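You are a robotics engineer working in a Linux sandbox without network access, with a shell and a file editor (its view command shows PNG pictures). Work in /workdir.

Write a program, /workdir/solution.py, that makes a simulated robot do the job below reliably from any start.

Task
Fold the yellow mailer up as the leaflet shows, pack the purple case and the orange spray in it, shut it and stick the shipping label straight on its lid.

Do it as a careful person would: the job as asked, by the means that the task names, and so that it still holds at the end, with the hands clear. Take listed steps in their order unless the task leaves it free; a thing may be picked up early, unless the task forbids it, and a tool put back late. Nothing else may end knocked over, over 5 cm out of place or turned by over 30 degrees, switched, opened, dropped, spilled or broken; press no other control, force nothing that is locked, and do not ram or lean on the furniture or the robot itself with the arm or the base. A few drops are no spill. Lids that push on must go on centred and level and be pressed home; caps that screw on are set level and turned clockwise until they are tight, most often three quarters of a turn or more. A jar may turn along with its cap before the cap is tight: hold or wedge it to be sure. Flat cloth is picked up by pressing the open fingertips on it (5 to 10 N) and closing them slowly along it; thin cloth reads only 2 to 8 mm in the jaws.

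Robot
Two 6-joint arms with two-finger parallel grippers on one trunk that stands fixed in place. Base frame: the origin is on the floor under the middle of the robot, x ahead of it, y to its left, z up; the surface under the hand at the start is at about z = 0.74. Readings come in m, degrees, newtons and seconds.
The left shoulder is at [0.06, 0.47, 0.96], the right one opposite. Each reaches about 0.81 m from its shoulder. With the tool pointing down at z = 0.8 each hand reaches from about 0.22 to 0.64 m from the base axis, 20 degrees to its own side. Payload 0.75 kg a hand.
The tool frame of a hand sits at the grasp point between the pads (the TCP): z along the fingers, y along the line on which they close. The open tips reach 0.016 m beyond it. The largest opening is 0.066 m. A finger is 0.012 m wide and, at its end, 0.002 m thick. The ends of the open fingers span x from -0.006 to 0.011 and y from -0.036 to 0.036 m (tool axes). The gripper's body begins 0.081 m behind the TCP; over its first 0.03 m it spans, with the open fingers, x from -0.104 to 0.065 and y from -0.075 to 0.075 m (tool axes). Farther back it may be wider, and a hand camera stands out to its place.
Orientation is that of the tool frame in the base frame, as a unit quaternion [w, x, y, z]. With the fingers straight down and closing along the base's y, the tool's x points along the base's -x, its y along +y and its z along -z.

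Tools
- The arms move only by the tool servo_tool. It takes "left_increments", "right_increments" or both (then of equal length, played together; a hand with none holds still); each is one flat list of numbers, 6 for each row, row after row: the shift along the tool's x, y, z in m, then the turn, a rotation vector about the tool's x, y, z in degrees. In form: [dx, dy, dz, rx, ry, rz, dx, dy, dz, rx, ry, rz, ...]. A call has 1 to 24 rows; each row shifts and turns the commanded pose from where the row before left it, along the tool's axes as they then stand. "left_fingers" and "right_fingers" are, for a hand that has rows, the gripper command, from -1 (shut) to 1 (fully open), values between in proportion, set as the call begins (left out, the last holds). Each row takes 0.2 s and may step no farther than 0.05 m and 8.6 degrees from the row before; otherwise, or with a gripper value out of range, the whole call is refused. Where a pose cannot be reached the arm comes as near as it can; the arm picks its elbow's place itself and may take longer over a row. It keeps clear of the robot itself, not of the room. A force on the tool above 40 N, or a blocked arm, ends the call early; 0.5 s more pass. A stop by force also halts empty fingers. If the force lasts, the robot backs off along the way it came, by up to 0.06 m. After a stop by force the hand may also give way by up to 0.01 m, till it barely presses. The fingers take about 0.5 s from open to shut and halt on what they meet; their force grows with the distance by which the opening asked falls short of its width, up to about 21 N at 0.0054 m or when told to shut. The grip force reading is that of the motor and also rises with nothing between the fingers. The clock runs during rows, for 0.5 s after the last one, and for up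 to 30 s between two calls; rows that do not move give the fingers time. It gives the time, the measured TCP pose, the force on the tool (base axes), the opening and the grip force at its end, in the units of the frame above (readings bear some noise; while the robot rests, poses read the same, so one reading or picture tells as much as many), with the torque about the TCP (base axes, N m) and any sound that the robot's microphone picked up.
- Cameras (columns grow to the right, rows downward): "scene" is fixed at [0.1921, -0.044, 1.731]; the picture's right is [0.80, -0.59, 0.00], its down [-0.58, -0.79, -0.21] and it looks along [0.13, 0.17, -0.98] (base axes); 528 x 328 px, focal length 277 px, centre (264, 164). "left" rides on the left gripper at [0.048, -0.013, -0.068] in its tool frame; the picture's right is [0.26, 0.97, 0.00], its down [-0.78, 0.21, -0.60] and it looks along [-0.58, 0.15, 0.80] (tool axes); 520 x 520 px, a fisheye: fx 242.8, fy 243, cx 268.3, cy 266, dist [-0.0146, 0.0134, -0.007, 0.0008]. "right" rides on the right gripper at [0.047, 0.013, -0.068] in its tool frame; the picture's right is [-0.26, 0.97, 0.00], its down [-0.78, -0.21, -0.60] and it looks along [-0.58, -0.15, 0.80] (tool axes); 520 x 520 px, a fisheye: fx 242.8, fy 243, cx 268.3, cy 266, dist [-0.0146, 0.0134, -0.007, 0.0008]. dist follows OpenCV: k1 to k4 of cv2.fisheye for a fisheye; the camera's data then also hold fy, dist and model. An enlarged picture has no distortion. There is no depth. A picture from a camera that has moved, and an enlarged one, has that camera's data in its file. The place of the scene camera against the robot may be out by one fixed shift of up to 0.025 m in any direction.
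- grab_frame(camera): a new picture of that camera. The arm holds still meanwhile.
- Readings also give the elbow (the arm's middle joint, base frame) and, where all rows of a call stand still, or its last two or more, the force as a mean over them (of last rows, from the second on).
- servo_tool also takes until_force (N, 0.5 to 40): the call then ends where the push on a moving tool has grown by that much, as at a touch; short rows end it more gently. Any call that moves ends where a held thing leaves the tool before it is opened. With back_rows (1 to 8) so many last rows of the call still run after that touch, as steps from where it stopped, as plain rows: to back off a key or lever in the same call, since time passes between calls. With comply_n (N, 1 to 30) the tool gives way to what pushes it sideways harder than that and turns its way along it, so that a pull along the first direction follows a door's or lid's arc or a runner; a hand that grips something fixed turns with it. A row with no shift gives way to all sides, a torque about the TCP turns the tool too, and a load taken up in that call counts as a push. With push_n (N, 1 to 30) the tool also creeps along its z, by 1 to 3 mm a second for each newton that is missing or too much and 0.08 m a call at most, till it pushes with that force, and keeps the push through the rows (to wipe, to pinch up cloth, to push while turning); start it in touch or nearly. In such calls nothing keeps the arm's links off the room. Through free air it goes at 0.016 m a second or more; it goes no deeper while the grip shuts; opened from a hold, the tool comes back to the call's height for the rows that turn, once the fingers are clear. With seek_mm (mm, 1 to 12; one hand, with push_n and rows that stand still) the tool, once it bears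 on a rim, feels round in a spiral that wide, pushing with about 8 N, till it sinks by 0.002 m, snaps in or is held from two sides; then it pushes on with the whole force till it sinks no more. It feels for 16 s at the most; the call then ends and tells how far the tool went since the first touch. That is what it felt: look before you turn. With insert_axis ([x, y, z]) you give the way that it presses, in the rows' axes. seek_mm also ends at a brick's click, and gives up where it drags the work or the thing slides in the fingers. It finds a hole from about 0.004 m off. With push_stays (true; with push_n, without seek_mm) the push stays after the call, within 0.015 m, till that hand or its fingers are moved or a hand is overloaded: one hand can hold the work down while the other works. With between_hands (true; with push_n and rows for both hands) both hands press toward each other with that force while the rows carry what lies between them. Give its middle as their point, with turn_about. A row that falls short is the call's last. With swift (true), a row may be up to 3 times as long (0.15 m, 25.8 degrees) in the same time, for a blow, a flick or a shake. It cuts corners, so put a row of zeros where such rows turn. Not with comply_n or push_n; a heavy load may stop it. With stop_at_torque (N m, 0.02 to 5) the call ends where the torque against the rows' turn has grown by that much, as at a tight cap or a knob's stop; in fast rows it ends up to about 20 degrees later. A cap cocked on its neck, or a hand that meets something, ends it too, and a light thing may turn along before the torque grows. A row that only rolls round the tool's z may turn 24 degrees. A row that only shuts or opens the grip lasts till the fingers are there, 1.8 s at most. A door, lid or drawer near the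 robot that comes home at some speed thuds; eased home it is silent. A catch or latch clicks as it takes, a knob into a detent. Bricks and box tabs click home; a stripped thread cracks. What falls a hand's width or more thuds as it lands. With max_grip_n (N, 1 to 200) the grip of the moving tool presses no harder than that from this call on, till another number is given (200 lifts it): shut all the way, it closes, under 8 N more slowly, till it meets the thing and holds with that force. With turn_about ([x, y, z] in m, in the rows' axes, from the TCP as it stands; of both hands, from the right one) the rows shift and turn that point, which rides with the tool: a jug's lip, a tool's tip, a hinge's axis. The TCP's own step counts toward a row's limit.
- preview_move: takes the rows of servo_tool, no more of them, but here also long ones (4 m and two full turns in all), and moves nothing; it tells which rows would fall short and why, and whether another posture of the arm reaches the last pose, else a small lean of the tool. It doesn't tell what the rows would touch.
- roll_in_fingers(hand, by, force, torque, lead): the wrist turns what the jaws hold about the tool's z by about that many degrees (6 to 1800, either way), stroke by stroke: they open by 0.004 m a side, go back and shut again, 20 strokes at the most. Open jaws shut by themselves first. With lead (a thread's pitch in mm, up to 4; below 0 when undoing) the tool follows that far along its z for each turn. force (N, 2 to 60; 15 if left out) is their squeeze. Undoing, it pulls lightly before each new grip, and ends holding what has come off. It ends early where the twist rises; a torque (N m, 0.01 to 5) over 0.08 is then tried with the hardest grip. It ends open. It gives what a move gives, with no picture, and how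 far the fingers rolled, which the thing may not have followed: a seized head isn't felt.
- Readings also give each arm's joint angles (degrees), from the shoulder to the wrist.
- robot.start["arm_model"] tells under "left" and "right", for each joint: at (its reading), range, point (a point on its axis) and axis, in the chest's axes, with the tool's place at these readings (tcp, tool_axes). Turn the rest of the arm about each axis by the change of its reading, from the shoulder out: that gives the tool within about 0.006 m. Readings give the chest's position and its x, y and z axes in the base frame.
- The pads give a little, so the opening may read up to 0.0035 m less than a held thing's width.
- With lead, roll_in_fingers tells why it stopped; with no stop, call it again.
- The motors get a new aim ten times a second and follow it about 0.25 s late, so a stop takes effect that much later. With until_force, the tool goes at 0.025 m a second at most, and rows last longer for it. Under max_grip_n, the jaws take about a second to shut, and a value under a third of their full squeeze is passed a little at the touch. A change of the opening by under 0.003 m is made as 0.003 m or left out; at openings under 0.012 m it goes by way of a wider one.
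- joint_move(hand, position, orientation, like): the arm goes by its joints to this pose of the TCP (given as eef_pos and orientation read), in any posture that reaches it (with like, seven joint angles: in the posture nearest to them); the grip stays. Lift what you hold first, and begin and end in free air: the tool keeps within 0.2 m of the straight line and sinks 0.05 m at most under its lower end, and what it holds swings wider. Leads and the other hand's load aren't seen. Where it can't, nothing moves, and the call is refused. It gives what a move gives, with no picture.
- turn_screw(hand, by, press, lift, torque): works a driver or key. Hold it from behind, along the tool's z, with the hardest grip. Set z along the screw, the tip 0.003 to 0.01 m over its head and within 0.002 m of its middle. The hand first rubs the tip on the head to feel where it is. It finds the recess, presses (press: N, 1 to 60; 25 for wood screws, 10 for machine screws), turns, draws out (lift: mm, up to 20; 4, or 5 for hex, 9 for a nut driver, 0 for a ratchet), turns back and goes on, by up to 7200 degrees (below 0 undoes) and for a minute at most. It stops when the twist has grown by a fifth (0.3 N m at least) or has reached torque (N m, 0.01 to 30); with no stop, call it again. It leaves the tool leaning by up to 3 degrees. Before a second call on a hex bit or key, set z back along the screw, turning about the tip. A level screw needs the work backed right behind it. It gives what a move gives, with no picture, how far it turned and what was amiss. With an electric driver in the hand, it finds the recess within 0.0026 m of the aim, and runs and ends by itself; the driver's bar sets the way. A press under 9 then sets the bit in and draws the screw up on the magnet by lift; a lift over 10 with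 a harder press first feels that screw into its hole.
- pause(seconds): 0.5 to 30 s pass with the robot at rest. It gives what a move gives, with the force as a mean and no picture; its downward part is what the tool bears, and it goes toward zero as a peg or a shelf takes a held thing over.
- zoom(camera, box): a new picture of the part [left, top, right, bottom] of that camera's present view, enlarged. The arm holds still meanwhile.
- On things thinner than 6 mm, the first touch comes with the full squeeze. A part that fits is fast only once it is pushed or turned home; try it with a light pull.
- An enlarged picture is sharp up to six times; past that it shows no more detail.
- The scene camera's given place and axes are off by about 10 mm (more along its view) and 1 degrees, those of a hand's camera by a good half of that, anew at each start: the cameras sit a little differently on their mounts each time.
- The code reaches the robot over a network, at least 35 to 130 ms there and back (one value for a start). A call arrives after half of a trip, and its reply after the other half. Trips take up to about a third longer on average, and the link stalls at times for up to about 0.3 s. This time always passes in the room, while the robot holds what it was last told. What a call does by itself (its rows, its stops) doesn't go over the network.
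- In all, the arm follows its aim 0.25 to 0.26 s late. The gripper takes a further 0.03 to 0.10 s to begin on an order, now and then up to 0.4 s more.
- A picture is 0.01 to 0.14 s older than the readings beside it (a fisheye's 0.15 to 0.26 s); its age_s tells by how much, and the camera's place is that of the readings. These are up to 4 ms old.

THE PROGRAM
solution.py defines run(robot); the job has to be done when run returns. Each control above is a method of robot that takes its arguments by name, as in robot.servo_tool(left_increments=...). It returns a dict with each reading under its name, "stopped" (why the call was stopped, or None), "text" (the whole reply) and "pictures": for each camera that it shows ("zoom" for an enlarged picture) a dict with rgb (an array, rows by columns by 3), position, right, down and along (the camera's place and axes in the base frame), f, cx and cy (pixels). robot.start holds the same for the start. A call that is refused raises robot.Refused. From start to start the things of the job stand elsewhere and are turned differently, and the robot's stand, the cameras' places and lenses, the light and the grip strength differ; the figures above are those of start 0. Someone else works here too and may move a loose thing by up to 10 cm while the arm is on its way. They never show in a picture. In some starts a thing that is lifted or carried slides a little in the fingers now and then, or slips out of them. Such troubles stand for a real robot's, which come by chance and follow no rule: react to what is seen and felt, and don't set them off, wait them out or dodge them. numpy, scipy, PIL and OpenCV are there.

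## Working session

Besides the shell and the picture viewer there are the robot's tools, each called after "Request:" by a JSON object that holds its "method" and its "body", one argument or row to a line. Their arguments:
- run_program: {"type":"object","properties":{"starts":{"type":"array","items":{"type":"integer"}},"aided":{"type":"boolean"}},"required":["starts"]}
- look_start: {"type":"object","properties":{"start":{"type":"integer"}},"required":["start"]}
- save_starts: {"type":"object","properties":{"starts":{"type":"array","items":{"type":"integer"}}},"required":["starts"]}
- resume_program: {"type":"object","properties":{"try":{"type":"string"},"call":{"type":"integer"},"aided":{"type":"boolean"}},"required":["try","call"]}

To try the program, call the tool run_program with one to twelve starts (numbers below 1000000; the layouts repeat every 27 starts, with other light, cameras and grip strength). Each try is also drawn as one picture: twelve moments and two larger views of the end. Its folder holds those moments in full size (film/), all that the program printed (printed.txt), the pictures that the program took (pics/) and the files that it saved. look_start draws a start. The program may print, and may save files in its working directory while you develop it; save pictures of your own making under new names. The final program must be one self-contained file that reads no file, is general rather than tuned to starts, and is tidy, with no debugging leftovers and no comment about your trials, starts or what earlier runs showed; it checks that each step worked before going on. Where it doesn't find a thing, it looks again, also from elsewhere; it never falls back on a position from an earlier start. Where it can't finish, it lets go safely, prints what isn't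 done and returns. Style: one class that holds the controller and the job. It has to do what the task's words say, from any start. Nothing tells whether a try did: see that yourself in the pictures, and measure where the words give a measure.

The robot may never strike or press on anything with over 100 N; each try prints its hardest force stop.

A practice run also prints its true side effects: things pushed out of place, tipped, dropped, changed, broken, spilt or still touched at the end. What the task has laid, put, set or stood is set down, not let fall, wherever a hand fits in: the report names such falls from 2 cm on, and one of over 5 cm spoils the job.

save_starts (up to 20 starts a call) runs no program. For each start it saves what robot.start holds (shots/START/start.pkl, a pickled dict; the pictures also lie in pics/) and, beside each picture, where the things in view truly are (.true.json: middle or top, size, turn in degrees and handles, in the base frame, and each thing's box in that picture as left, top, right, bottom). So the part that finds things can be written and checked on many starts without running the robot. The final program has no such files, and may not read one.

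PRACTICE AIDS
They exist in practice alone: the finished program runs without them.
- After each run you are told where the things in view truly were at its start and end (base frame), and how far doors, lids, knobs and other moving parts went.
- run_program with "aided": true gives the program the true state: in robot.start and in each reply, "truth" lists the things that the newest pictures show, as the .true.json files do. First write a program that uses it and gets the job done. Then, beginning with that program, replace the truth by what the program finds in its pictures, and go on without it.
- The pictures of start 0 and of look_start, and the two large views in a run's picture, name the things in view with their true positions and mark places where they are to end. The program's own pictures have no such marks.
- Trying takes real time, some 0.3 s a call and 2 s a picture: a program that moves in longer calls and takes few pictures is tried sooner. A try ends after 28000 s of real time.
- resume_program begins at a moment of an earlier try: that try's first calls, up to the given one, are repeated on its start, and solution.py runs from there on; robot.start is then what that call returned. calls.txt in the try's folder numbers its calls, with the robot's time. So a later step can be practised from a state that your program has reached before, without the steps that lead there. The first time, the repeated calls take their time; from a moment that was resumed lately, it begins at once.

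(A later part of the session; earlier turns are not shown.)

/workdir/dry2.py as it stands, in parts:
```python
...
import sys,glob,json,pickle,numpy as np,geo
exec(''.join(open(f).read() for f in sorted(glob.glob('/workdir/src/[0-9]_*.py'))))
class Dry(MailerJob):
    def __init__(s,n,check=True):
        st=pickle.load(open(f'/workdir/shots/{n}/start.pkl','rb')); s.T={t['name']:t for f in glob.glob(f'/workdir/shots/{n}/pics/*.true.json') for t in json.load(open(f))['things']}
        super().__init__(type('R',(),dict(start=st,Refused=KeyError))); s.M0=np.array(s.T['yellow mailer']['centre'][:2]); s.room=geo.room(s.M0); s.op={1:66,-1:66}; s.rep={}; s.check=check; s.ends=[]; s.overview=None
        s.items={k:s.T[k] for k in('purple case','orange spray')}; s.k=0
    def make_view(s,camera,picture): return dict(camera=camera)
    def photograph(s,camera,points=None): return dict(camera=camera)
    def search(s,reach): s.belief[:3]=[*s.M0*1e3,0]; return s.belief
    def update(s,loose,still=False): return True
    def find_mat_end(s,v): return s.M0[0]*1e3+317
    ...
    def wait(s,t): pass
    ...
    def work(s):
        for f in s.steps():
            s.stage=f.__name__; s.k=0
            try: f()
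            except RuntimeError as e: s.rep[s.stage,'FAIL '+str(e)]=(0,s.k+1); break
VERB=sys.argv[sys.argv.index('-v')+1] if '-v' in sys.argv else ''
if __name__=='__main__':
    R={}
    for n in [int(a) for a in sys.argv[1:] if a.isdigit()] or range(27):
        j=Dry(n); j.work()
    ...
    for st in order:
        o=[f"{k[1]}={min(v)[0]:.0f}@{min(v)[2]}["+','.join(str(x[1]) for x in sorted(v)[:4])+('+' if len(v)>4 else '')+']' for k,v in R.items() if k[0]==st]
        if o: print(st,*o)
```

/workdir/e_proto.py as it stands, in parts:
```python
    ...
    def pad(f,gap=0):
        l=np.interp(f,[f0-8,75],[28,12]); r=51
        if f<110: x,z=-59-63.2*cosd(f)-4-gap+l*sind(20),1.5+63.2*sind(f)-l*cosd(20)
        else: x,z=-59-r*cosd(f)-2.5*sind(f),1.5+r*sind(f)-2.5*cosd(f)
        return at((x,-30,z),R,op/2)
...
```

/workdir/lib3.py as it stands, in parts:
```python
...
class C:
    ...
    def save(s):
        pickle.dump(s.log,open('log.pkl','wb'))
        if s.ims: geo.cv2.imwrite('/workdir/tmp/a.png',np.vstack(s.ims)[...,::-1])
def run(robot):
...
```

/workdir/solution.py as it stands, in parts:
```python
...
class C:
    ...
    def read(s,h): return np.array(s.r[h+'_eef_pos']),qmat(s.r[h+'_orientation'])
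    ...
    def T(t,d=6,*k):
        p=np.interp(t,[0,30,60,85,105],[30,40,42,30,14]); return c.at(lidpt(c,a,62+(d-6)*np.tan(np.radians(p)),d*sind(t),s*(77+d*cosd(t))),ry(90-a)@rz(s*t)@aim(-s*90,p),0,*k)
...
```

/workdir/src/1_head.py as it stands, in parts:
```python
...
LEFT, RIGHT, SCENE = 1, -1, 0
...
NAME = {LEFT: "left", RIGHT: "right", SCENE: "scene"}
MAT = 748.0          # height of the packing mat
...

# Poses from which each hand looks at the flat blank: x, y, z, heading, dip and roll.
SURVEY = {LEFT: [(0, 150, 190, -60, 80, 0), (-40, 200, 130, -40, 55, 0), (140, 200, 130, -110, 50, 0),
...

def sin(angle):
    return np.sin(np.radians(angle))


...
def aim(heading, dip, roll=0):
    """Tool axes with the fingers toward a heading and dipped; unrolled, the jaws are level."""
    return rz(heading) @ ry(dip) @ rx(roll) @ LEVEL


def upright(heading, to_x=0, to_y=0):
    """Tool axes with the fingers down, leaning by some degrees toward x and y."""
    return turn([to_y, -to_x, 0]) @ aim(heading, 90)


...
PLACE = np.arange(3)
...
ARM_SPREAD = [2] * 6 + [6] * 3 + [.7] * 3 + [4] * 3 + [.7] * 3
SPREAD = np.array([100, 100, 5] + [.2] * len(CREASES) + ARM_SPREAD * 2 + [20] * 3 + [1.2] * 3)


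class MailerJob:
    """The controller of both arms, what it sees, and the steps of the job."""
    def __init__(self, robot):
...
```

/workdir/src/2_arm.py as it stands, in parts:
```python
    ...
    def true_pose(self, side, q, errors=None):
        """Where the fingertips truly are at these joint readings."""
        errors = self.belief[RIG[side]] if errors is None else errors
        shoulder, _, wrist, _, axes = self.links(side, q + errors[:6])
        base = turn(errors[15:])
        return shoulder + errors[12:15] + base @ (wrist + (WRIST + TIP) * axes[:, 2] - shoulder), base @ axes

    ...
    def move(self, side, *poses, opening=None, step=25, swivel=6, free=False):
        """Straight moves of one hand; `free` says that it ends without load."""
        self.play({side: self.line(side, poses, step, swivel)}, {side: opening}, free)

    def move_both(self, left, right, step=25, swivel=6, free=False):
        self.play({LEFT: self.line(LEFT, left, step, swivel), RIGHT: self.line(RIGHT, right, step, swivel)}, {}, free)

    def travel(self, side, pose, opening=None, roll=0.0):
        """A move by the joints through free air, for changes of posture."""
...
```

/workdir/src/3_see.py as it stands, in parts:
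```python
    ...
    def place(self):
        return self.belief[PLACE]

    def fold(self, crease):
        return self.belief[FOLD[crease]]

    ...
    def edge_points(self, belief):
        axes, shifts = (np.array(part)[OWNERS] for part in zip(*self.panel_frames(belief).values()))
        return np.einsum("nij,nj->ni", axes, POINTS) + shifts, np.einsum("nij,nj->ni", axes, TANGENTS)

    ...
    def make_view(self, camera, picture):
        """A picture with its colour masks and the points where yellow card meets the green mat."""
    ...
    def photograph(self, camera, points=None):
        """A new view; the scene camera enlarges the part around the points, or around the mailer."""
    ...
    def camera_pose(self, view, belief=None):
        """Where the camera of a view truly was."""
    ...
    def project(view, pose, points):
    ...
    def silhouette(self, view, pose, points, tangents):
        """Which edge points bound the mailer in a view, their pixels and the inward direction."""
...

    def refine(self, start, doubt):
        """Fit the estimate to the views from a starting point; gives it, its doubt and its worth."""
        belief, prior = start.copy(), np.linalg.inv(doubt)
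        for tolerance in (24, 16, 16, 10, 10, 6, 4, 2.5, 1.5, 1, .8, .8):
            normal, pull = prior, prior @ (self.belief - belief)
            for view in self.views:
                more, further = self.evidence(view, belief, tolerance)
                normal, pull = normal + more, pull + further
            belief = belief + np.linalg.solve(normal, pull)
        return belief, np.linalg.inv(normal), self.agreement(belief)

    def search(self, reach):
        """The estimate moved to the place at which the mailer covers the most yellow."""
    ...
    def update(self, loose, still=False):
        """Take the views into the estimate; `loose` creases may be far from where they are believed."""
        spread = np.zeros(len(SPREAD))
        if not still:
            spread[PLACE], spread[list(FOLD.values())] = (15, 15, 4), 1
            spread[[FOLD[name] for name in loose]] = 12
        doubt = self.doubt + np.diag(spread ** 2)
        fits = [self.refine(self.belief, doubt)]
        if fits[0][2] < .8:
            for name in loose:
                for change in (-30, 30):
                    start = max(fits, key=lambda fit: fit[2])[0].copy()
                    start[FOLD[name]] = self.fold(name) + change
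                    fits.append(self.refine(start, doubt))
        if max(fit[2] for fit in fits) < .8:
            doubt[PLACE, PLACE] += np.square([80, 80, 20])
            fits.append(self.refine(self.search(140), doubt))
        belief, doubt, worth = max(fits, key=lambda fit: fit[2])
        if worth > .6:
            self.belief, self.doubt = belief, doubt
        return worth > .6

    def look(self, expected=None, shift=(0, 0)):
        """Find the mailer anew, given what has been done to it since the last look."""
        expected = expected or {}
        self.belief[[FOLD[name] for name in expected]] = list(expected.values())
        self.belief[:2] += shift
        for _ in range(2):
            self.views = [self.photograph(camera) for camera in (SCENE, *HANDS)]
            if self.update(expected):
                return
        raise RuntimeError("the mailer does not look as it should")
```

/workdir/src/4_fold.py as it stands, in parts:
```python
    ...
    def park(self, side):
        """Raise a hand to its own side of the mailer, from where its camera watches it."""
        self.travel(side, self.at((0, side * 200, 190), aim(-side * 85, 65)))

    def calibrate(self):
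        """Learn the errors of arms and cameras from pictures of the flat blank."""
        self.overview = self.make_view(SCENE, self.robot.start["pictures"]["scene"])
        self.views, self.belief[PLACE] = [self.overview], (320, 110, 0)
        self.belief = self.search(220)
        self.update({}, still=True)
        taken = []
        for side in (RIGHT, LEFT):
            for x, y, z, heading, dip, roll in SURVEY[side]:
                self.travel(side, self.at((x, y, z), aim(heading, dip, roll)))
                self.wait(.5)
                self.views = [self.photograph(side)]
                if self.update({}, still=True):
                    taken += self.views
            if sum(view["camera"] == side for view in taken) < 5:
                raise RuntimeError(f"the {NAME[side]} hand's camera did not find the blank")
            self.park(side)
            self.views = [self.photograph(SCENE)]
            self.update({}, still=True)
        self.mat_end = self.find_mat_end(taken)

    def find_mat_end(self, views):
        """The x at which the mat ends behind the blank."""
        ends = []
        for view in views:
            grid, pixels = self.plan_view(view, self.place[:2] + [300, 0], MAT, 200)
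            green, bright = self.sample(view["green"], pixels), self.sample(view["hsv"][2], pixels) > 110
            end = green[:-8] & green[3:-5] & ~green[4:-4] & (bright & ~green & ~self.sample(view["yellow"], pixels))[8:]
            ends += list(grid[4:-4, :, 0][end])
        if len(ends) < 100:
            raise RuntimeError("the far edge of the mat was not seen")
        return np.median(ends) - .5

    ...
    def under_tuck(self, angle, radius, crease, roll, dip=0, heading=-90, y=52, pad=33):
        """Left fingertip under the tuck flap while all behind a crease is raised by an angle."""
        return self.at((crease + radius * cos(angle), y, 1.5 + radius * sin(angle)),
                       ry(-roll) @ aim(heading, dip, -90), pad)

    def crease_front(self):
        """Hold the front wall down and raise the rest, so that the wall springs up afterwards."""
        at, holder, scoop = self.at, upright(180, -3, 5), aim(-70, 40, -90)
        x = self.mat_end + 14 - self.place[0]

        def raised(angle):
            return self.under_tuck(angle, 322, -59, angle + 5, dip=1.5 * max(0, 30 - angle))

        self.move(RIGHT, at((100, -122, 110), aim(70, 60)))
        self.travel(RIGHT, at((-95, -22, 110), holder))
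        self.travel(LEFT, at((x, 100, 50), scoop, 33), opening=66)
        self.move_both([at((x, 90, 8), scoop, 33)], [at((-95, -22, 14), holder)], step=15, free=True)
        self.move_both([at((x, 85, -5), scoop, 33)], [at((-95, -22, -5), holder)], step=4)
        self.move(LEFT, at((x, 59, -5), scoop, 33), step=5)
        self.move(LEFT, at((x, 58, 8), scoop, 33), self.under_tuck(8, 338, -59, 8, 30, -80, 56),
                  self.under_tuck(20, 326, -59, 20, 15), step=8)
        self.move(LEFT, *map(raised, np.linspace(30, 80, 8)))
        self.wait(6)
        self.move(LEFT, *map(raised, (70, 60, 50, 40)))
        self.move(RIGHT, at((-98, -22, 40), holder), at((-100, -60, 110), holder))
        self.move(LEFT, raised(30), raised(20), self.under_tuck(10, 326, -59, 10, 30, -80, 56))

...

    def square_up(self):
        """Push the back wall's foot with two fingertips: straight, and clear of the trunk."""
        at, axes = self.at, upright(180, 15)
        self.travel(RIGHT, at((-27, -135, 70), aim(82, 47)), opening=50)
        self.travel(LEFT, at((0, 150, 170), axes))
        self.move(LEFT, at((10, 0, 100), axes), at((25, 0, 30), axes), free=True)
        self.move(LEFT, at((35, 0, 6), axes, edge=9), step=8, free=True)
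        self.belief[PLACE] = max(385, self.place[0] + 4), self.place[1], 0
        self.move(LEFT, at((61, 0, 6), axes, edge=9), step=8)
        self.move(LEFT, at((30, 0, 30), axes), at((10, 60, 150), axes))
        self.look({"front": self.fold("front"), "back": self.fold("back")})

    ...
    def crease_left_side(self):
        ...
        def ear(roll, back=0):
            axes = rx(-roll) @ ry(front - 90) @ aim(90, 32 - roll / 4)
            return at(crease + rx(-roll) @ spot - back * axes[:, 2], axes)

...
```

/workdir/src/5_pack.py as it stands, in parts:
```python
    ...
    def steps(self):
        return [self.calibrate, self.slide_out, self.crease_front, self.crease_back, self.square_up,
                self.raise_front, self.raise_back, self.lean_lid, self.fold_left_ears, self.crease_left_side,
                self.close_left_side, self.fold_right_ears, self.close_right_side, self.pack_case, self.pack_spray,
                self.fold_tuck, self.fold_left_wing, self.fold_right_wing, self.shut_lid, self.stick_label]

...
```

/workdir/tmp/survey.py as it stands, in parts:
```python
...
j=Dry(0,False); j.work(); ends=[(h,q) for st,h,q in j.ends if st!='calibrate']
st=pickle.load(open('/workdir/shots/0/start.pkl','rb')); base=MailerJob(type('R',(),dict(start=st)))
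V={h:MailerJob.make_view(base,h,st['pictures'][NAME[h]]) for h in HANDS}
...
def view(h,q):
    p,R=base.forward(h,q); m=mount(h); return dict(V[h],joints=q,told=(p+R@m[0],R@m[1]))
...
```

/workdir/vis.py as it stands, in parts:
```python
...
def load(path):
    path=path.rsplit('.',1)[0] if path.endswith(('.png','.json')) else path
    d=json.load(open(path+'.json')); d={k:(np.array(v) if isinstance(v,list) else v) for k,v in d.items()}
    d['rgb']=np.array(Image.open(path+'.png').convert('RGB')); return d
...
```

```bash
cd /workdir && python3 - <<'EOF'
import re
p='src/1_head.py'; s=open(p).read()
a=s.index('# Poses from which each hand'); b=s.index('def sin(')
s=s[:a]+'''# Varied poses from which each hand looks at the mat: x, y, height, heading, dip and roll.
SURVEY = {LEFT: [(290, 270, 190, -120, 30, -100), (430, 280, 140, -140, 30, -70), (420, 140, 170, 90, 70, -70),
                 (270, 210, 200, -30, 50, 30), (280, 150, 130, -10, 50, 20), (440, 130, 130, 80, 80, -30),
                 (460, 350, 200, -90, 30, 80), (450, 240, 150, -50, 30, 100)],
          RIGHT: [(320, 10, 200, -10, 80, 0), (280, 10, 210, 10, 50, -90), (350, -20, 190, 150, 80, -60),
                  (450, -100, 170, 130, 30, 0), (330, -20, 210, 150, 40, 90), (540, -20, 140, 60, 40, -90),
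                  (320, -10, 130, 70, 30, 10), (310, -130, 210, 90, 30, 80)]}


'''+s[b:]
open(p,'w').write(s)
p='src/4_fold.py'; s=open(p).read()
a=s.index('        self.overview = self.make_view'); b=s.index('    def find_mat_end')
s=s[:a]+'''        self.overview = self.make_view(SCENE, self.robot.start["pictures"]["scene"])
        self.belief[PLACE] = 320, 110, 0
        guess, doubt, taken = self.belief.copy(), self.doubt, []
        for side in (RIGHT, LEFT):
            for x, y, z, heading, dip, roll in SURVEY[side]:
                self.travel(side, (np.array([x, y, MAT + z]), aim(heading, dip, roll)))
                self.wait(.5)
                self.views = [self.photograph(side)]
                if self.update({}, still=True):
                    taken += self.views
            if sum(view["camera"] == side for view in taken) < 5:
                raise RuntimeError(f"the {NAME[side]} hand's camera did not find the blank")
            self.park(side)
        found, self.belief, self.views = self.belief, guess, taken
        self.belief, self.doubt, _ = self.refine(found, doubt, FINE)
        self.mat_end = self.find_mat_end(taken)
        self.views = [self.photograph(SCENE)]
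        self.update({}, still=True)

'''+s[b:]
open(p,'w').write(s)
p='src/3_see.py'; s=open(p).read()
s=s.replace('def refine(self, start, doubt):','def refine(self, start, doubt, tolerances=COARSE + FINE):').replace('for tolerance in (24, 16, 16, 10, 10, 6, 4, 2.5, 1.5, 1, .8, .8):','for tolerance in tolerances:')
s=s.replace('def look(self, expected=None, shift=(0, 0)):','def look(self, expected=None):').replace('        self.belief[:2] += shift\n','')
s=s.replace('''            doubt[PLACE, PLACE] += np.square([80, 80, 20])
''','''            doubt[PLACE, PLACE] += np.square([0, 0, 0] if still else [80, 80, 20])
''')
open(p,'w').write(s)
p='src/1_head.py'; s=open(p).read()
s=s.replace('''[20] * 3 + [1.2] * 3)
''','''[20] * 3 + [1.2] * 3)
COARSE, FINE = (24, 16, 16, 10, 10, 6, 4), (2.5, 1.5, 1, .8, .8)   # how far an edge may be off, pass by pass
''')
open(p,'w').write(s)
p='dry2.py'; s=open(p).read()
s=s.replace('''    def __init__(s,n,check=True):
''','''    def __init__(s,n,check=True):
        M=None
        if isinstance(n,str): M=np.array(eval(n))*1e-3; n=0
''').replace('''s.M0=np.array(s.T['yellow mailer']['centre'][:2]);''','''s.M0=np.array(s.T['yellow mailer']['centre'][:2])
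        if M is not None:
            for t in s.T.values():
                if 'centre' in t: t['centre']=np.array(t['centre'])+[*(M-s.M0),0]
            s.M0=M
        s.stage='';''').replace('''    def search(s,reach): s.belief[:3]=[*s.M0*1e3,0]; return s.belief
    def update(s,loose,still=False): return True''','''    def refine(s,a,b,c): return a,b,1
    def update(s,loose,still=False):
        if still: s.belief[:3]=[*s.M0*1e3,0]
        return True''').replace("[int(a) for a in sys.argv[1:] if a.isdigit()] or range(27)","[int(a) if a.isdigit() else a for a in sys.argv[1:] if a[0].isdigit()] or range(27)").replace("','.join(str(x[1]) for x in sorted(v)[:4])","' '.join(str(x[1]) for x in sorted(v,key=lambda x:x[0])[:3])").replace("len(v)>4","len(v)>3").replace("{min(v)[0]:.0f}@{min(v)[2]}","{min(v,key=lambda x:x[0])[0]:.0f}@{min(v,key=lambda x:x[0])[2]}")
s=s.replace("""            except RuntimeError as e: s.rep[s.stage,'FAIL '+str(e)]=(0,s.k+1); break""","""            except RuntimeError as e: s.rep[s.stage,'FAIL '+str(e)]=(0,s.k+1); break
            if s.stage==LAST: break""").replace("if __name__","LAST=sys.argv[sys.argv.index('-l')+1] if '-l' in sys.argv else ''\nif __name__")
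open(p,'w').write(s)
EOF
cat > mk.sh <<'EOF'
#!/bin/sh
# mk.sh [LAST] [RESUME_RUN STEP]  -> dev build in solution.py
cd /workdir; cat src/[0-9]_*.py dev.py > solution.py
[ -n "$1" ] && [ "$1" != - ] && echo "LAST='$1'" >> solution.py
if [ -n "$2" ]; then R=$(basename $(ls -d runs/$2*)); echo "RESUME=('$R','$3')" >> solution.py; echo $R; grep "== $3 " runs/$R/dev.txt; head -3 runs/$R/calls.txt | cut -c1-150; fi
python3 -c "import ast;ast.parse(open('solution.py').read())"
EOF
python3 dry2.py 0 8 10 13 21 22 -l calibrate; sh mk.sh calibrate
```

```text
calibrate l.mount/r mount=-3@13[21 8] l.wrist/r mount=-8@15[8 21] r.reach=10@1[13]
```

```bash
cd /workdir && python3 - <<'EOF'
p='src/4_fold.py'; s=open(p).read()
s=s.replace('''did not find the blank")
            self.park(side)
''','''did not find the blank")
        for side in HANDS:
            self.park(side)
''')
open(p,'w').write(s)
EOF
python3 dry2.py 0 8 10 13 21 22 -l calibrate; sh mk.sh calibrate
```

```text
calibrate r.reach=10@1[13]
```

Request:
{"method": "run_program", "body": {
  "starts": [0,13,21,10],
  "aided": true
}}

```text
start 0: the program ran to its end; ended at 93 s after 52 calls; force stops 0; side effects: none; picture: runs/070_start0/film.png
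truly, at the start (base frame, m): yellow mailer middle [0.3, 0.076, 0.749], turned -90.0 degrees; purple case middle [0.306, 0.376, 0.759], turned -174.0 degrees; yellow mailer inside top [0.304, 0.076, 0.751], turned -90.0 degrees; orange spray middle [0.539, 0.348, 0.765], turned -96.0 degrees; shipping label middle [0.41, -0.236, 0.823], turned -90.0 degrees; yellow mailer right back ear middle [0.389, -0.035, 0.749], turned to 0.0 degrees (shut 90.0, open 0.0); yellow mailer right outer wall middle [0.3, -0.044, 0.749], turned to 0.0 degrees (shut 90.0, open 0.0); yellow mailer right wall top middle [0.3, -0.079, 0.749], turned to -0.0 degrees (shut 90.0, open 0.0); yellow mailer right inner wall middle [0.3, -0.113, 0.749], turned to -0.0 degrees (shut 90.0, open 0.0); yellow mailer back wall middle [0.391, 0.076, 0.749], turned to -0.0 degrees (shut 90.0, open 0.0); packing board middle [0.392, 0.076, 0.744], turned -90.0 degrees; yellow mailer right lid wing middle [0.48, -0.024, 0.749], turned to 0.0 degrees (shut 90.0, open 0.0); yellow mailer right front ear middle [0.211, -0.035, 0.749], turned to -0.0 degrees (shut 90.0, open 0.0); yellow mailer lid middle [0.479, 0.076, 0.749], turned to 0.0 degrees (shut 90.0, open 0.0); yellow mailer front wall middle [0.21, 0.076, 0.749], turned to 0.0 degrees (shut 90.0, open 0.0); label feeder middle [0.453, -0.236, 0.785], turned -90.0 degrees
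truly, at the end (base frame, m): yellow mailer middle [0.3, 0.076, 0.749], turned -90.0 degrees; purple case middle [0.306, 0.376, 0.759], turned -174.0 degrees; yellow mailer inside top [0.304, 0.076, 0.751], turned -90.0 degrees; orange spray middle [0.539, 0.348, 0.765], turned -96.0 degrees; shipping label middle [0.41, -0.236, 0.823], turned -90.0 degrees; yellow mailer left inner wall middle [0.3, 0.265, 0.749], turned to -0.0 degrees (shut 90.0, open 0.0); yellow mailer right inner wall middle [0.3, -0.113, 0.749], turned to -0.0 degrees (shut 90.0, open 0.0); yellow mailer left wall top middle [0.3, 0.231, 0.749], turned to -0.0 degrees (shut 90.0, open 0.0); yellow mailer right wall top middle [0.3, -0.079, 0.749], turned to -0.0 degrees (shut 90.0, open 0.0); yellow mailer left outer wall middle [0.3, 0.196, 0.749], turned to 0.0 degrees (shut 90.0, open 0.0); yellow mailer right outer wall middle [0.3, -0.044, 0.749], turned to 0.0 degrees (shut 90.0, open 0.0); yellow mailer left back ear middle [0.389, 0.187, 0.749], turned to 0.0 degrees (shut 90.0, open 0.0); yellow mailer left front ear middle [0.211, 0.187, 0.749], turned to -0.0 degrees (shut 90.0, open 0.0); yellow mailer right front ear middle [0.211, -0.035, 0.749], turned to -0.0 degrees (shut 90.0, open 0.0); yellow mailer right back ear middle [0.389, -0.035, 0.749], turned to 0.0 degrees (shut 90.0, open 0.0); label feeder middle [0.453, -0.236, 0.785], turned -90.0 degrees
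truly, parts that move: yellow mailer right back ear turns from 90 (shut) to 0 (open) degrees: 0 at the start, 0 to 0 on the way, 0 at the end; yellow mailer right outer wall turns from 90 (shut) to 0 (open) degrees: 0 at the start, 0 to 0 on the way, 0 at the end; yellow mailer right wall top turns from 90 (shut) to 0 (open) degrees: -0 at the start, -0 to -0 on the way, -0 at the end; yellow mailer right inner wall turns from 90 (shut) to 0 (open) degrees: -0 at the start, -0 to -0 on the way, -0 at the end; yellow mailer back wall turns from 90 (shut) to 0 (open) degrees: -0 at the start, -0 to -0 on the way, -0 at the end; yellow mailer right lid wing turns from 90 (shut) to 0 (open) degrees: 0 at the start, 0 to 0 on the way, 0 at the end; yellow mailer right front ear turns from 90 (shut) to 0 (open) degrees: -0 at the start, -0 to -0 on the way, -0 at the end; yellow mailer lid turns from 90 (shut) to 0 (open) degrees: 0 at the start, 0 to 0 on the way, 0 at the end
The mailer is folded, packed, shut and labelled.

start 13: the program ran to its end; ended at 89 s after 52 calls; force stops 0; side effects: none; picture: runs/070_start13/film.png
truly, at the start (base frame, m): yellow mailer middle [0.25, 0.076, 0.749], turned -90.0 degrees; purple case middle [0.445, 0.456, 0.759], turned -8.0 degrees; yellow mailer inside top [0.254, 0.076, 0.751], turned -90.0 degrees; orange spray middle [0.489, 0.348, 0.765], turned -96.0 degrees; shipping label middle [0.36, -0.236, 0.823], turned -90.0 degrees; yellow mailer right back ear middle [0.339, -0.035, 0.749], turned to 0.0 degrees (shut 90.0, open 0.0); yellow mailer back wall middle [0.341, 0.076, 0.749], turned to -0.0 degrees (shut 90.0, open 0.0); packing board middle [0.342, 0.076, 0.744], turned -90.0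 degrees; yellow mailer right lid wing middle [0.43, -0.024, 0.749], turned to 0.0 degrees (shut 90.0, open 0.0); yellow mailer lid middle [0.429, 0.076, 0.749], turned to 0.0 degrees (shut 90.0, open 0.0); yellow mailer right outer wall middle [0.25, -0.044, 0.749], turned to -0.0 degrees (shut 90.0, open 0.0); yellow mailer right wall top middle [0.25, -0.079, 0.749], turned to 0.0 degrees (shut 90.0, open 0.0); yellow mailer right inner wall middle [0.25, -0.113, 0.749], turned to 0.0 degrees (shut 90.0, open 0.0); yellow mailer tuck flap middle [0.515, 0.076, 0.749], turned to 0.0 degrees (shut 90.0, open 0.0); yellow mailer left back ear middle [0.339, 0.187, 0.749], turned to 0.0 degrees (shut 90.0, open 0.0); yellow mailer left lid wing middle [0.43, 0.176, 0.749], turned to 0.0 degrees (shut 90.0, open 0.0)
truly, at the end (base frame, m): yellow mailer middle [0.25, 0.076, 0.749], turned -90.0 degrees; purple case middle [0.445, 0.456, 0.759], turned -8.0 degrees; yellow mailer inside top [0.254, 0.076, 0.751], turned -90.0 degrees; orange spray middle [0.489, 0.348, 0.765], turned -96.0 degrees; shipping label middle [0.36, -0.236, 0.823], turned -90.0 degrees; yellow mailer left inner wall middle [0.25, 0.265, 0.749], turned to 0.0 degrees (shut 90.0, open 0.0); yellow mailer right inner wall middle [0.25, -0.113, 0.749], turned to 0.0 degrees (shut 90.0, open 0.0); yellow mailer left wall top middle [0.25, 0.231, 0.749], turned to 0.0 degrees (shut 90.0, open 0.0); yellow mailer right wall top middle [0.25, -0.079, 0.749], turned to 0.0 degrees (shut 90.0, open 0.0); yellow mailer left outer wall middle [0.25, 0.196, 0.749], turned to -0.0 degrees (shut 90.0, open 0.0); yellow mailer right outer wall middle [0.25, -0.044, 0.749], turned to -0.0 degrees (shut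 90.0, open 0.0); yellow mailer left front ear middle [0.161, 0.187, 0.749], turned to -0.0 degrees (shut 90.0, open 0.0); yellow mailer left back ear middle [0.339, 0.187, 0.749], turned to 0.0 degrees (shut 90.0, open 0.0); yellow mailer right back ear middle [0.339, -0.035, 0.749], turned to 0.0 degrees (shut 90.0, open 0.0); yellow mailer right front ear middle [0.161, -0.035, 0.749], turned to -0.0 degrees (shut 90.0, open 0.0); label feeder middle [0.403, -0.236, 0.785], turned -90.0 degrees
truly, parts that move: yellow mailer right back ear turns from 90 (shut) to 0 (open) degrees: 0 at the start, 0 to 0 on the way, 0 at the end; yellow mailer back wall turns from 90 (shut) to 0 (open) degrees: -0 at the start, -0 to -0 on the way, -0 at the end; yellow mailer right lid wing turns from 90 (shut) to 0 (open) degrees: 0 at the start, 0 to 0 on the way, 0 at the end; yellow mailer lid turns from 90 (shut) to 0 (open) degrees: 0 at the start, 0 to 0 on the way, 0 at the end; yellow mailer right outer wall turns from 90 (shut) to 0 (open) degrees: -0 at the start, -0 to -0 on the way, -0 at the end; yellow mailer right wall top turns from 90 (shut) to 0 (open) degrees: 0 at the start, 0 to 0 on the way, 0 at the end; yellow mailer right inner wall turns from 90 (shut) to 0 (open) degrees: 0 at the start, 0 to 0 on the way, 0 at the end; yellow mailer tuck flap turns from 90 (shut) to 0 (open) degrees: 0 at the start, 0 to 0 on the way, 0 at the end
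The mailer is folded, packed, shut and labelled.

start 21: the program ran to its end; ended at 92 s after 52 calls; force stops 0; side effects: none; picture: runs/070_start21/film.png
truly, at the start (base frame, m): yellow mailer middle [0.25, 0.176, 0.749], turned -90.0 degrees; purple case middle [0.341, 0.502, 0.759], turned -169.0 degrees; yellow mailer inside top [0.254, 0.176, 0.751], turned -90.0 degrees; orange spray middle [0.489, 0.449, 0.765], turned -96.0 degrees; shipping label middle [0.36, -0.136, 0.823], turned -90.0 degrees; yellow mailer right wall top middle [0.25, 0.021, 0.749], turned to -0.0 degrees (shut 90.0, open 0.0); yellow mailer right outer wall middle [0.25, 0.056, 0.749], turned to 0.0 degrees (shut 90.0, open 0.0); yellow mailer right back ear middle [0.339, 0.065, 0.749], turned to 0.0 degrees (shut 90.0, open 0.0); yellow mailer right inner wall middle [0.25, -0.013, 0.749], turned to -0.0 degrees (shut 90.0, open 0.0); yellow mailer right front ear middle [0.161, 0.065, 0.749], turned to -0.0 degrees (shut 90.0, open 0.0); yellow mailer right lid wing middle [0.43, 0.076, 0.749], turned to 0.0 degrees (shut 90.0, open 0.0); yellow mailer back wall middle [0.341, 0.176, 0.749], turned to -0.0 degrees (shut 90.0, open 0.0); packing board middle [0.342, 0.176, 0.744], turned -90.0 degrees; label feeder middle [0.403, -0.136, 0.785], turned -90.0 degrees; yellow mailer front wall middle [0.16, 0.176, 0.749], turned to 0.0 degrees (shut 90.0, open 0.0); yellow mailer lid middle [0.429, 0.176, 0.749], turned to 0.0 degrees (shut 90.0, open 0.0)
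truly, at the end (base frame, m): yellow mailer middle [0.25, 0.176, 0.749], turned -90.0 degrees; purple case middle [0.341, 0.502, 0.759], turned -169.0 degrees; yellow mailer inside top [0.254, 0.176, 0.751], turned -90.0 degrees; orange spray middle [0.489, 0.449, 0.765], turned -96.0 degrees; shipping label middle [0.36, -0.136, 0.823], turned -90.0 degrees; yellow mailer left inner wall middle [0.25, 0.365, 0.749], turned to -0.0 degrees (shut 90.0, open 0.0); yellow mailer left wall top middle [0.25, 0.331, 0.749], turned to -0.0 degrees (shut 90.0, open 0.0); yellow mailer right inner wall middle [0.25, -0.013, 0.749], turned to -0.0 degrees (shut 90.0, open 0.0); yellow mailer right wall top middle [0.25, 0.021, 0.749], turned to -0.0 degrees (shut 90.0, open 0.0); yellow mailer left outer wall middle [0.25, 0.296, 0.749], turned to 0.0 degrees (shut 90.0, open 0.0); yellow mailer right outer wall middle [0.25, 0.056, 0.749], turned to 0.0 degrees (shut 90.0, open 0.0); yellow mailer left front ear middle [0.161, 0.287, 0.749], turned to -0.0 degrees (shut 90.0, open 0.0); yellow mailer left back ear middle [0.339, 0.287, 0.749], turned to 0.0 degrees (shut 90.0, open 0.0); yellow mailer right front ear middle [0.161, 0.065, 0.749], turned to -0.0 degrees (shut 90.0, open 0.0); yellow mailer right back ear middle [0.339, 0.065, 0.749], turned to 0.0 degrees (shut 90.0, open 0.0); label feeder middle [0.403, -0.136, 0.785], turned -90.0 degrees
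truly, parts that move: yellow mailer right wall top turns from 90 (shut) to 0 (open) degrees: -0 at the start, -0 to -0 on the way, -0 at the end; yellow mailer right outer wall turns from 90 (shut) to 0 (open) degrees: 0 at the start, 0 to 0 on the way, 0 at the end; yellow mailer right back ear turns from 90 (shut) to 0 (open) degrees: 0 at the start, 0 to 0 on the way, 0 at the end; yellow mailer right inner wall turns from 90 (shut) to 0 (open) degrees: -0 at the start, -0 to -0 on the way, -0 at the end; yellow mailer right front ear turns from 90 (shut) to 0 (open) degrees: -0 at the start, -0 to -0 on the way, -0 at the end; yellow mailer right lid wing turns from 90 (shut) to 0 (open) degrees: 0 at the start, 0 to 0 on the way, 0 at the end; yellow mailer back wall turns from 90 (shut) to 0 (open) degrees: -0 at the start, -0 to -0 on the way, -0 at the end; yellow mailer front wall turns from 90 (shut) to 0 (open) degrees: 0 at the start, 0 to 0 on the way, 0 at the end
The mailer is folded, packed, shut and labelled.

start 10: the program ran to its end; ended at 90 s after 52 calls; force stops 0; side effects: none; picture: runs/070_start10/film.png
truly, at the start (base frame, m): yellow mailer middle [0.35, 0.126, 0.749], turned -90.0 degrees; purple case middle [0.416, 0.429, 0.759], turned 64.0 degrees; yellow mailer inside top [0.354, 0.126, 0.751], turned -90.0 degrees; orange spray middle [0.572, 0.485, 0.765], turned 80.0 degrees; shipping label middle [0.46, -0.186, 0.823], turned -90.0 degrees; yellow mailer right outer wall middle [0.35, 0.006, 0.749], turned to 0.0 degrees (shut 90.0, open 0.0); yellow mailer right wall top middle [0.35, -0.029, 0.749], turned to -0.0 degrees (shut 90.0, open 0.0); yellow mailer right inner wall middle [0.35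, -0.063, 0.749], turned to -0.0 degrees (shut 90.0, open 0.0); yellow mailer right back ear middle [0.439, 0.015, 0.749], turned to 0.0 degrees (shut 90.0, open 0.0); yellow mailer right front ear middle [0.261, 0.015, 0.749], turned to -0.0 degrees (shut 90.0, open 0.0); yellow mailer back wall middle [0.441, 0.126, 0.749], turned to -0.0 degrees (shut 90.0, open 0.0); yellow mailer front wall middle [0.26, 0.126, 0.749], turned to 0.0 degrees (shut 90.0, open 0.0); packing board middle [0.442, 0.126, 0.744], turned -90.0 degrees; yellow mailer right lid wing middle [0.53, 0.026, 0.749], turned to 0.0 degrees (shut 90.0, open 0.0); label feeder middle [0.503, -0.186, 0.785], turned -90.0 degrees; yellow mailer lid middle [0.529, 0.126, 0.749], turned to 0.0 degrees (shut 90.0, open 0.0)
truly, at the end (base frame, m): yellow mailer middle [0.35, 0.126, 0.749], turned -90.0 degrees; purple case middle [0.416, 0.429, 0.759], turned 64.0 degrees; yellow mailer inside top [0.354, 0.126, 0.751], turned -90.0 degrees; orange spray middle [0.572, 0.485, 0.765], turned 80.0 degrees; shipping label middle [0.46, -0.186, 0.823], turned -90.0 degrees; yellow mailer left inner wall middle [0.35, 0.315, 0.749], turned to -0.0 degrees (shut 90.0, open 0.0); yellow mailer right inner wall middle [0.35, -0.063, 0.749], turned to -0.0 degrees (shut 90.0, open 0.0); yellow mailer left wall top middle [0.35, 0.281, 0.749], turned to -0.0 degrees (shut 90.0, open 0.0); yellow mailer right wall top middle [0.35, -0.029, 0.749], turned to -0.0 degrees (shut 90.0, open 0.0); yellow mailer left outer wall middle [0.35, 0.246, 0.749], turned to 0.0 degrees (shut 90.0, open 0.0); yellow mailer right outer wall middle [0.35, 0.006, 0.749], turned to 0.0 degrees (shut 90.0, open 0.0); yellow mailer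 left back ear middle [0.439, 0.237, 0.749], turned to 0.0 degrees (shut 90.0, open 0.0); yellow mailer right back ear middle [0.439, 0.015, 0.749], turned to 0.0 degrees (shut 90.0, open 0.0); yellow mailer right front ear middle [0.261, 0.015, 0.749], turned to -0.0 degrees (shut 90.0, open 0.0); yellow mailer left front ear middle [0.261, 0.237, 0.749], turned to -0.0 degrees (shut 90.0, open 0.0); label feeder middle [0.503, -0.186, 0.785], turned -90.0 degrees
truly, parts that move: yellow mailer right outer wall turns from 90 (shut) to 0 (open) degrees: 0 at the start, 0 to 0 on the way, 0 at the end; yellow mailer right wall top turns from 90 (shut) to 0 (open) degrees: -0 at the start, -0 to -0 on the way, -0 at the end; yellow mailer right inner wall turns from 90 (shut) to 0 (open) degrees: -0 at the start, -0 to -0 on the way, -0 at the end; yellow mailer right back ear turns from 90 (shut) to 0 (open) degrees: 0 at the start, 0 to 0 on the way, 0 at the end; yellow mailer right front ear turns from 90 (shut) to 0 (open) degrees: -0 at the start, -0 to -0 on the way, -0 at the end; yellow mailer back wall turns from 90 (shut) to 0 (open) degrees: -0 at the start, -0 to -0 on the way, -0 at the end; yellow mailer front wall turns from 90 (shut) to 0 (open) degrees: 0 at the start, 0 to 0 on the way, 0 at the end; yellow mailer right lid wing turns from 90 (shut) to 0 (open) degrees: 0 at the start, 0 to 0 on the way, 0 at the end
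The mailer is folded, packed, shut and labelled.
```

```bash
cd /workdir; grep LOOK runs/070_start0/dev.txt | cut -c1-110; for n in 13 21 10; do grep LOOK runs/070_start$n/dev.txt | awk '{printf "%s ",$4} END{print; }'; done; grep -v LOOK runs/070_start13/dev.txt | grep -o ' e\[[^]]*\]' | tr -d '\n'; python3 - <<'EOF'
import pickle,numpy as np
np.set_printoptions(precision=1,suppress=True,linewidth=200)
print()
for n in (0,13,21,10):
    L=pickle.load(open(f'runs/070_start{n}/log.pkl','rb')); b=L[-1]['post']; print(n,b[19:37],'\n  ',b[37:55],'\n  ',b[55:])
EOF
```

```text
3 LOOK calibrate 0.82 0.2s [312.7  70.5  -1.5] err [12.7 -5.5 -1.5]
6 LOOK calibrate 0.85 0.2s [307.4  70.9  -1.3] err [ 7.4 -5.1 -1.3]
9 LOOK calibrate 0.87 0.2s [307.   74.   -0.8] err [ 7.  -2.  -0.8]
12 LOOK calibrate 0.91 0.2s [306.8  72.8  -0.2] err [ 6.8 -3.2 -0.2]
15 LOOK calibrate 0.88 0.2s [304.6  74.4   0.1] err [ 4.6 -1.6  0.1]
18 LOOK calibrate 0.90 0.2s [306.2  73.7  -0.1] err [ 6.2 -2.3 -0.1]
21 LOOK calibrate 0.89 0.2s [307.3  73.4  -0.2] err [ 7.3 -2.6 -0.2]
24 LOOK calibrate 0.92 0.2s [308.8  73.6  -0.4] err [ 8.8 -2.4 -0.4]
27 LOOK calibrate 0.94 0.2s [301.2  75.4   0.4] err [ 1.2 -0.6  0.4]
30 LOOK calibrate 0.92 0.2s [298.4  78.3   0.7] err [-1.6  2.3  0.7]
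33 LOOK calibrate 0.88 0.2s [301.5  79.    0.3] err [1.5 3.  0.3]
36 LOOK calibrate 0.73 0.8s [301.4  79.    0.4] err [1.4 3.  0.4]
39 LOOK calibrate 0.85 0.2s [301.5  79.1   0.3] err [1.5 3.1 0.3]
42 LOOK calibrate 0.84 0.2s [301.4  79.3   0.3] err [1.4 3.3 0.3]
45 LOOK calibrate 0.92 0.2s [301.2  79.1   0.4] err [1.2 3.1 0.4]
48 LOOK calibrate 0.92 0.2s [301.2  79.    0.4] err [1.2 3.  0.4]
52 LOOK calibrate 0.91 0.2s [300.8  79.    0.3] err [0.8 3.  0.3]
0.81 0.85 0.87 0.90 0.84 0.87 0.87 0.88 0.88 0.91 0.91 0.88 0.85 0.86 0.91 0.91 0.89 52 LOOK calibrate 0.89 0.1s [247.8  77.    0.1] err [-2.2  1.   0.1]
0.81 0.91 0.89 0.88 0.90 0.86 0.89 0.92 0.83 0.89 0.90 0.88 0.87 0.87 0.90 0.91 0.90 52 LOOK calibrate 0.90 0.2s [247.4 177.3   0.1] err [-2.6  1.3  0.1]
0.90 0.91 0.87 0.91 0.92 0.90 0.84 0.94 0.93 0.86 0.85 0.92 0.87 0.79 0.92 0.89 0.93 52 LOOK calibrate 0.93 0.1s [354.6 124.7  -0.4] err [ 4.6 -1.3 -0.4]
 e[0 0 3] e[1 -1 1] e[1 -1 4] e[0 1 -1] e[0 0 1] e[-2 1 -2] e[0 1 2] e[0 -1 0] e[-1 0 0] e[0 -1 3] e[2 0 -2] e[0 2 -1] e[2 4 -3] e[-2 -2 1] e[1 -1 3] e[1 2 1] e[0 -1 -2] e[0 1 1]
0 [-0.5 -0.9 -0.1  3.1  0.8 -0.2  5.1  4.5 -9.6 -0.1  0.2 -0.1  0.4 -1.8 -1.6  0.1  0.9 -0.1] 
   [ 0.5 -0.  -0.1 -0.8 -1.9 -1.5  6.1  1.2 -7.7  0.  -0.7 -0.2 -1.   2.1 -1.5 -0.   0.2  0.1] 
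   [16.4 -5.6 17.5 -0.5 -0.3  1.1]
13 [-0.1 -0.5 -0.2  0.6  1.2  5.1 -3.5 -0.9  2.9 -0.7 -0.3  0.6  0.1  0.1 -1.6 -0.   0.6 -0. ] 
   [-0.2 -0.1  0.3  0.6  0.7 -0.9  4.9  1.3 -9.2 -0.1 -0.1 -0.1 -0.1  0.2 -2.1  0.2  0.  -0. ] 
   [ 2.9 -6.4 11.6 -0.   0.3  0.2]
21 [-0.7  0.8 -0.   2.9  0.6  2.4  3.8 -7.4 -4.5 -0.1 -0.6  0.3 -0.7 -1.   0.7  0.2 -0.6 -0.1] 
   [ -0.3  -0.6  -0.5   0.8   1.1  -0.5   5.1   2.6 -14.4   0.1  -0.5  -0.1   0.8   1.1  -5.2   0.2   0.8  -0. ] 
   [ 0.7 -5.8 10.1  0.1 -0.4 -0.8]
10 [ 0.5  0.5 -0.2 -2.9 -1.6  0.1 -0.6 -0.5 -4.7 -0.2  0.5  0.  -0.6  2.7 -1.  -0.1 -0.4  0.1] 
   [-1.6  0.4 -0.3  4.3  1.   0.2 -3.2 -2.1 -1.6  0.4  0.2  0.   1.1 -2.1 -2.2  0.3 -0.1 -0.2] 
   [-13.8 -15.2   2.4   0.3   0.7  -0.2]
```

```bash
cd /workdir && cat > lv.py <<'EOF'
"log viewer helpers (dev): L=load(run); overlay(entry) draws the model on a logged view"
import pickle,glob,numpy as np,cv2
exec(''.join(open(f).read() for f in sorted(glob.glob('/workdir/src/[0-9]_*.py'))))
np.set_printoptions(precision=1,suppress=True,linewidth=200)
def load(run):
    d=sorted(glob.glob(f'/workdir/runs/{run}*'))[0]; return pickle.load(open(d+'/log.pkl','rb'))
J=MailerJob(type('R',(),dict(start=pickle.load(open('/workdir/shots/0/start.pkl','rb')))))
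def full(v):
    w=J.make_view(SCENE,{k:x for k,x in v.items() if k not in('told','camera')}); w.update(camera=v['camera']); return w
def overlay(v,b,spots=False):
    im=v['rgb'].copy(); w=full(v); pose=J.camera_pose(w,b); c,px,_=J.silhouette(w,pose,*J.edge_points(b))
    for p in px: cv2.circle(im,tuple(int(x) for x in p.round()),1,(255,0,0),-1)
    if spots:
        for p in w['spots']: im[int(round(p[1])),int(round(p[0]))]=0,0,255
    return im
def save(ims,cols=3,h=400,out='/workdir/tmp/a.png'):
    ims=[cv2.resize(i,(int(i.shape[1]*h/i.shape[0]),h),interpolation=cv2.INTER_AREA if i.shape[0]>h else cv2.INTER_CUBIC) for i in ims]
    rows=[np.hstack(ims[i:i+cols]) for i in range(0,len(ims),cols)]; W=max(r.shape[1] for r in rows)
    cv2.imwrite(out,np.vstack([np.pad(r,((0,0),(0,W-r.shape[1]),(0,0))) for r in rows])[...,::-1])
EOF
python3 - <<'EOF'
import sys; sys.path.insert(0,'/workdir')
from lv import *
ims=[]
for n,h in((13,LEFT),(21,RIGHT),(0,LEFT),(10,RIGHT)):
    L=load(f'070_start{n}'); b=L[-1]['post']; e=[e for e in L if 'view' in e and e['view']['camera']==h][1]; v=e['view']; J.belief=b
    im=cv2.resize(v['rgb'],None,fx=3,fy=3,interpolation=cv2.INTER_CUBIC); tip,ax=J.true_pose(h,v['joints']); op=e['r'].get(NAME[h]+'_opening',.066)*1e3
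    for col,bb in(((255,0,0),b),):
        P=np.array([[x,s*op/2,z] for s in(1,-1) for x,z in((-1.5,0),(8.5,0),(10.5,-8),(18,-50))])@ax.T+tip
        px=J.project(v,J.camera_pose(v,bb),P)
        for p in px: cv2.circle(im,tuple(int(x) for x in(3*p+1).round()),3,col,-1)
    c=(3*px[[0,4]].mean(0)).astype(int); ims.append(im[c[1]-70:c[1]+170,max(0,c[0]-450):max(0,c[0]-450)+900])
save(ims,1,200)
EOF
```

```text
(no output)
```

View /workdir/tmp/a.png

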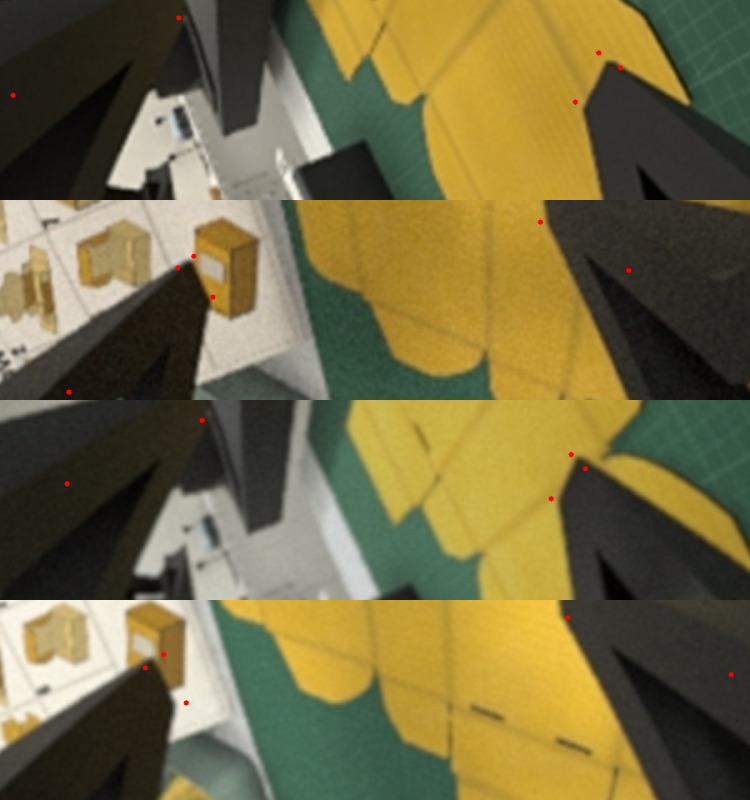

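```bash
cd /workdir
python3 - <<'EOF'
p='src/4_fold.py'; s=open(p).read()
a=s.index('    def crease_front'); b=s.index('    def square_up')
s=s[:a]+'''    def draw_out(self):
        """Scoop up the tuck flap and draw the blank by it, clear of the trunk."""
        at, scoop, x = self.at, aim(-70, 40, -90), self.mat_end + 14 - self.place[0]
        self.move(RIGHT, at((100, -122, 110), aim(70, 60)))
        self.travel(RIGHT, at((0, -90, 110), upright(155, 0, 12)))
        self.travel(LEFT, at((x, 100, 50), scoop, 33), opening=66)
        self.move(LEFT, at((x, 90, 8), scoop, 33), step=15, free=True)
        self.move(LEFT, at((x, 85, -5), scoop, 33), at((x, 59, -5), scoop, 33), step=5)
        self.move(LEFT, at((x, 58, 8), scoop, 33), self.under_tuck(8, 338, -59, 8, 30, -80, 56),
                  self.under_tuck(20, 326, -59, 20, 10), step=8)
        for opening in (40, 16, 0):
            self.move(LEFT, self.under_tuck(20, 326, -59, 22, 2, pad=opening / 2), opening=opening)
        self.belief[:2] += np.array([1, .25]) * max(0, 350 - self.place[0])
        self.move(LEFT, self.under_tuck(20, 326, -59, 22, 2, pad=0), step=6)

    def crease_front(self):
        """Hold the front wall down and raise the rest, so that the wall springs up afterwards."""
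        at, holder = self.at, upright(155, -3, 12)

        def raised(angle):
            return self.under_tuck(angle, 322, -59, angle + 5)

        self.move(RIGHT, at((-98, -55, 70), holder), at((-98, -55, 25), holder), free=True)
        self.move(RIGHT, at((-98, -55, -7), holder), step=4)
        for opening in (20, 44, 66):
            self.move(LEFT, self.under_tuck(20, 326, -59, 22, 2, pad=opening / 2), opening=opening)
        self.move(LEFT, *map(raised, np.linspace(30, 80, 8)))
        self.wait(6)
        self.move(LEFT, *map(raised, (70, 60, 50, 40)))
        self.move(RIGHT, at((-100, -55, 40), holder), at((-100, -70, 110), holder))
        self.move(LEFT, raised(30), self.under_tuck(20, 322, -59, 25, 15), self.under_tuck(13, 322, -59, 18, 25, -80, 56))

    def crease_back(self):
        """Hold the floor down and raise the lid, so that the back wall stays half up."""
        at, holder = self.at, upright(155, 5, 15)
        self.move(RIGHT, at((-38, -55, 75), holder), at((-38, -55, 15), holder), step=15, free=True)
        self.move(RIGHT, at((-38, -55, -7), holder), step=5)
        self.look({"front": 24, "back": 19, "lid": 2})
        self.move(LEFT, *[self.under_tuck(b, 205, 59, min(b, 85), max(0, 45 - b)) for b in np.linspace(27, 108, 10)])
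        self.move(LEFT, *[self.under_tuck(b, 205, 59, b) for b in (85, 70, 55)], self.under_tuck(45, 205, 59, 45, pad=0))
        self.move_both([self.under_tuck(45, 205, 59, 45, y=160, pad=0), self.under_tuck(60, 230, 59, 45, y=170, pad=0)],
                       [at((-38, -60, 70), holder)])
        self.look({"front": 24, "back": 43, "lid": 0})
        if min(self.fold("front") + 20, self.fold("back")) < 32:
            raise RuntimeError("the front and back walls did not take their creases")

'''+s[b:]
s=s.replace("aim(90, 32 - roll / 4)","aim(90, 28 - roll / 2)")
open(p,'w').write(s)
p='src/5_pack.py'; s=open(p).read()
s=s.replace("self.slide_out, self.crease_front,","self.slide_out, self.draw_out, self.crease_front,")
open(p,'w').write(s)
EOF
python3 dry2.py 0 8 10 13 21 350,176 350,76
```

```text
calibrate r.reach=10@1[13]
slide_out r.q2=6@5[10 8] r.q5=6@4[13 21] FAIL the right arm cannot take that posture=0@5[350,176]
draw_out l.q2=4@10[0 13 10+] r.reach=10@2[8] FAIL the left arm cannot take that posture=0@4[10 350,76]
crease_front r.mount/platform=5@2[8 13 0] l.q2=6@3[0 13] r.reach=6@1[21 8] r.q2=4@1[21 8] FAIL the right arm cannot take that posture=0@2[21]
crease_back r.mount/platform=7@2[0 8 13] r.q2=5@2[8]
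raise_front r.body/feeder=2@3[8 0] r.wrist/feeder=8@3[8 0] l.cam/r mount=2@8[0 13 8]
raise_back r.cam/board=7@2[8 0 13] l.q2=7@10[0] r.body/feeder=-1@2[13] r.wrist/feeder=4@2[13]
lean_lid r.cam/board=7@1[8 0 13] r.body/feeder=-1@1[13] r.wrist/feeder=4@1[13]
fold_left_ears r.cam/board=7@1[8 0 13] l.q3=-0@6[8 13 0] r.body/feeder=-1@1[13] r.wrist/feeder=4@1[13] l.cam/spray=4@1[13]
crease_left_side r.cam/board=7@1[8 0 13] r.jump=-28@10[8 13 0] r.reach=12@5[8] r.body/feeder=-1@1[13] r.wrist/feeder=4@1[13] r.cam/feeder=6@3[13]
close_left_side l.clamp=-72@4[8 13 0] r.cam/feeder=5@12[0 8]
fold_right_ears r.cam/feeder=2@3[0 8] r.q5=7@7[0] FAIL the right arm cannot take that posture=0@5[8]
close_right_side r.clamp=-77@3[0 13] l.rail/r rail=-2@15[0 13]
fold_right_wing r.reach=12@7[0 13] r.q2=7@7[0 13]
stick_label r.q3=-2@3[13 0] r.q4=6@9[0 13] l.f/r f=6@12[0 13] r.wrist/platform=4@3[13]
```

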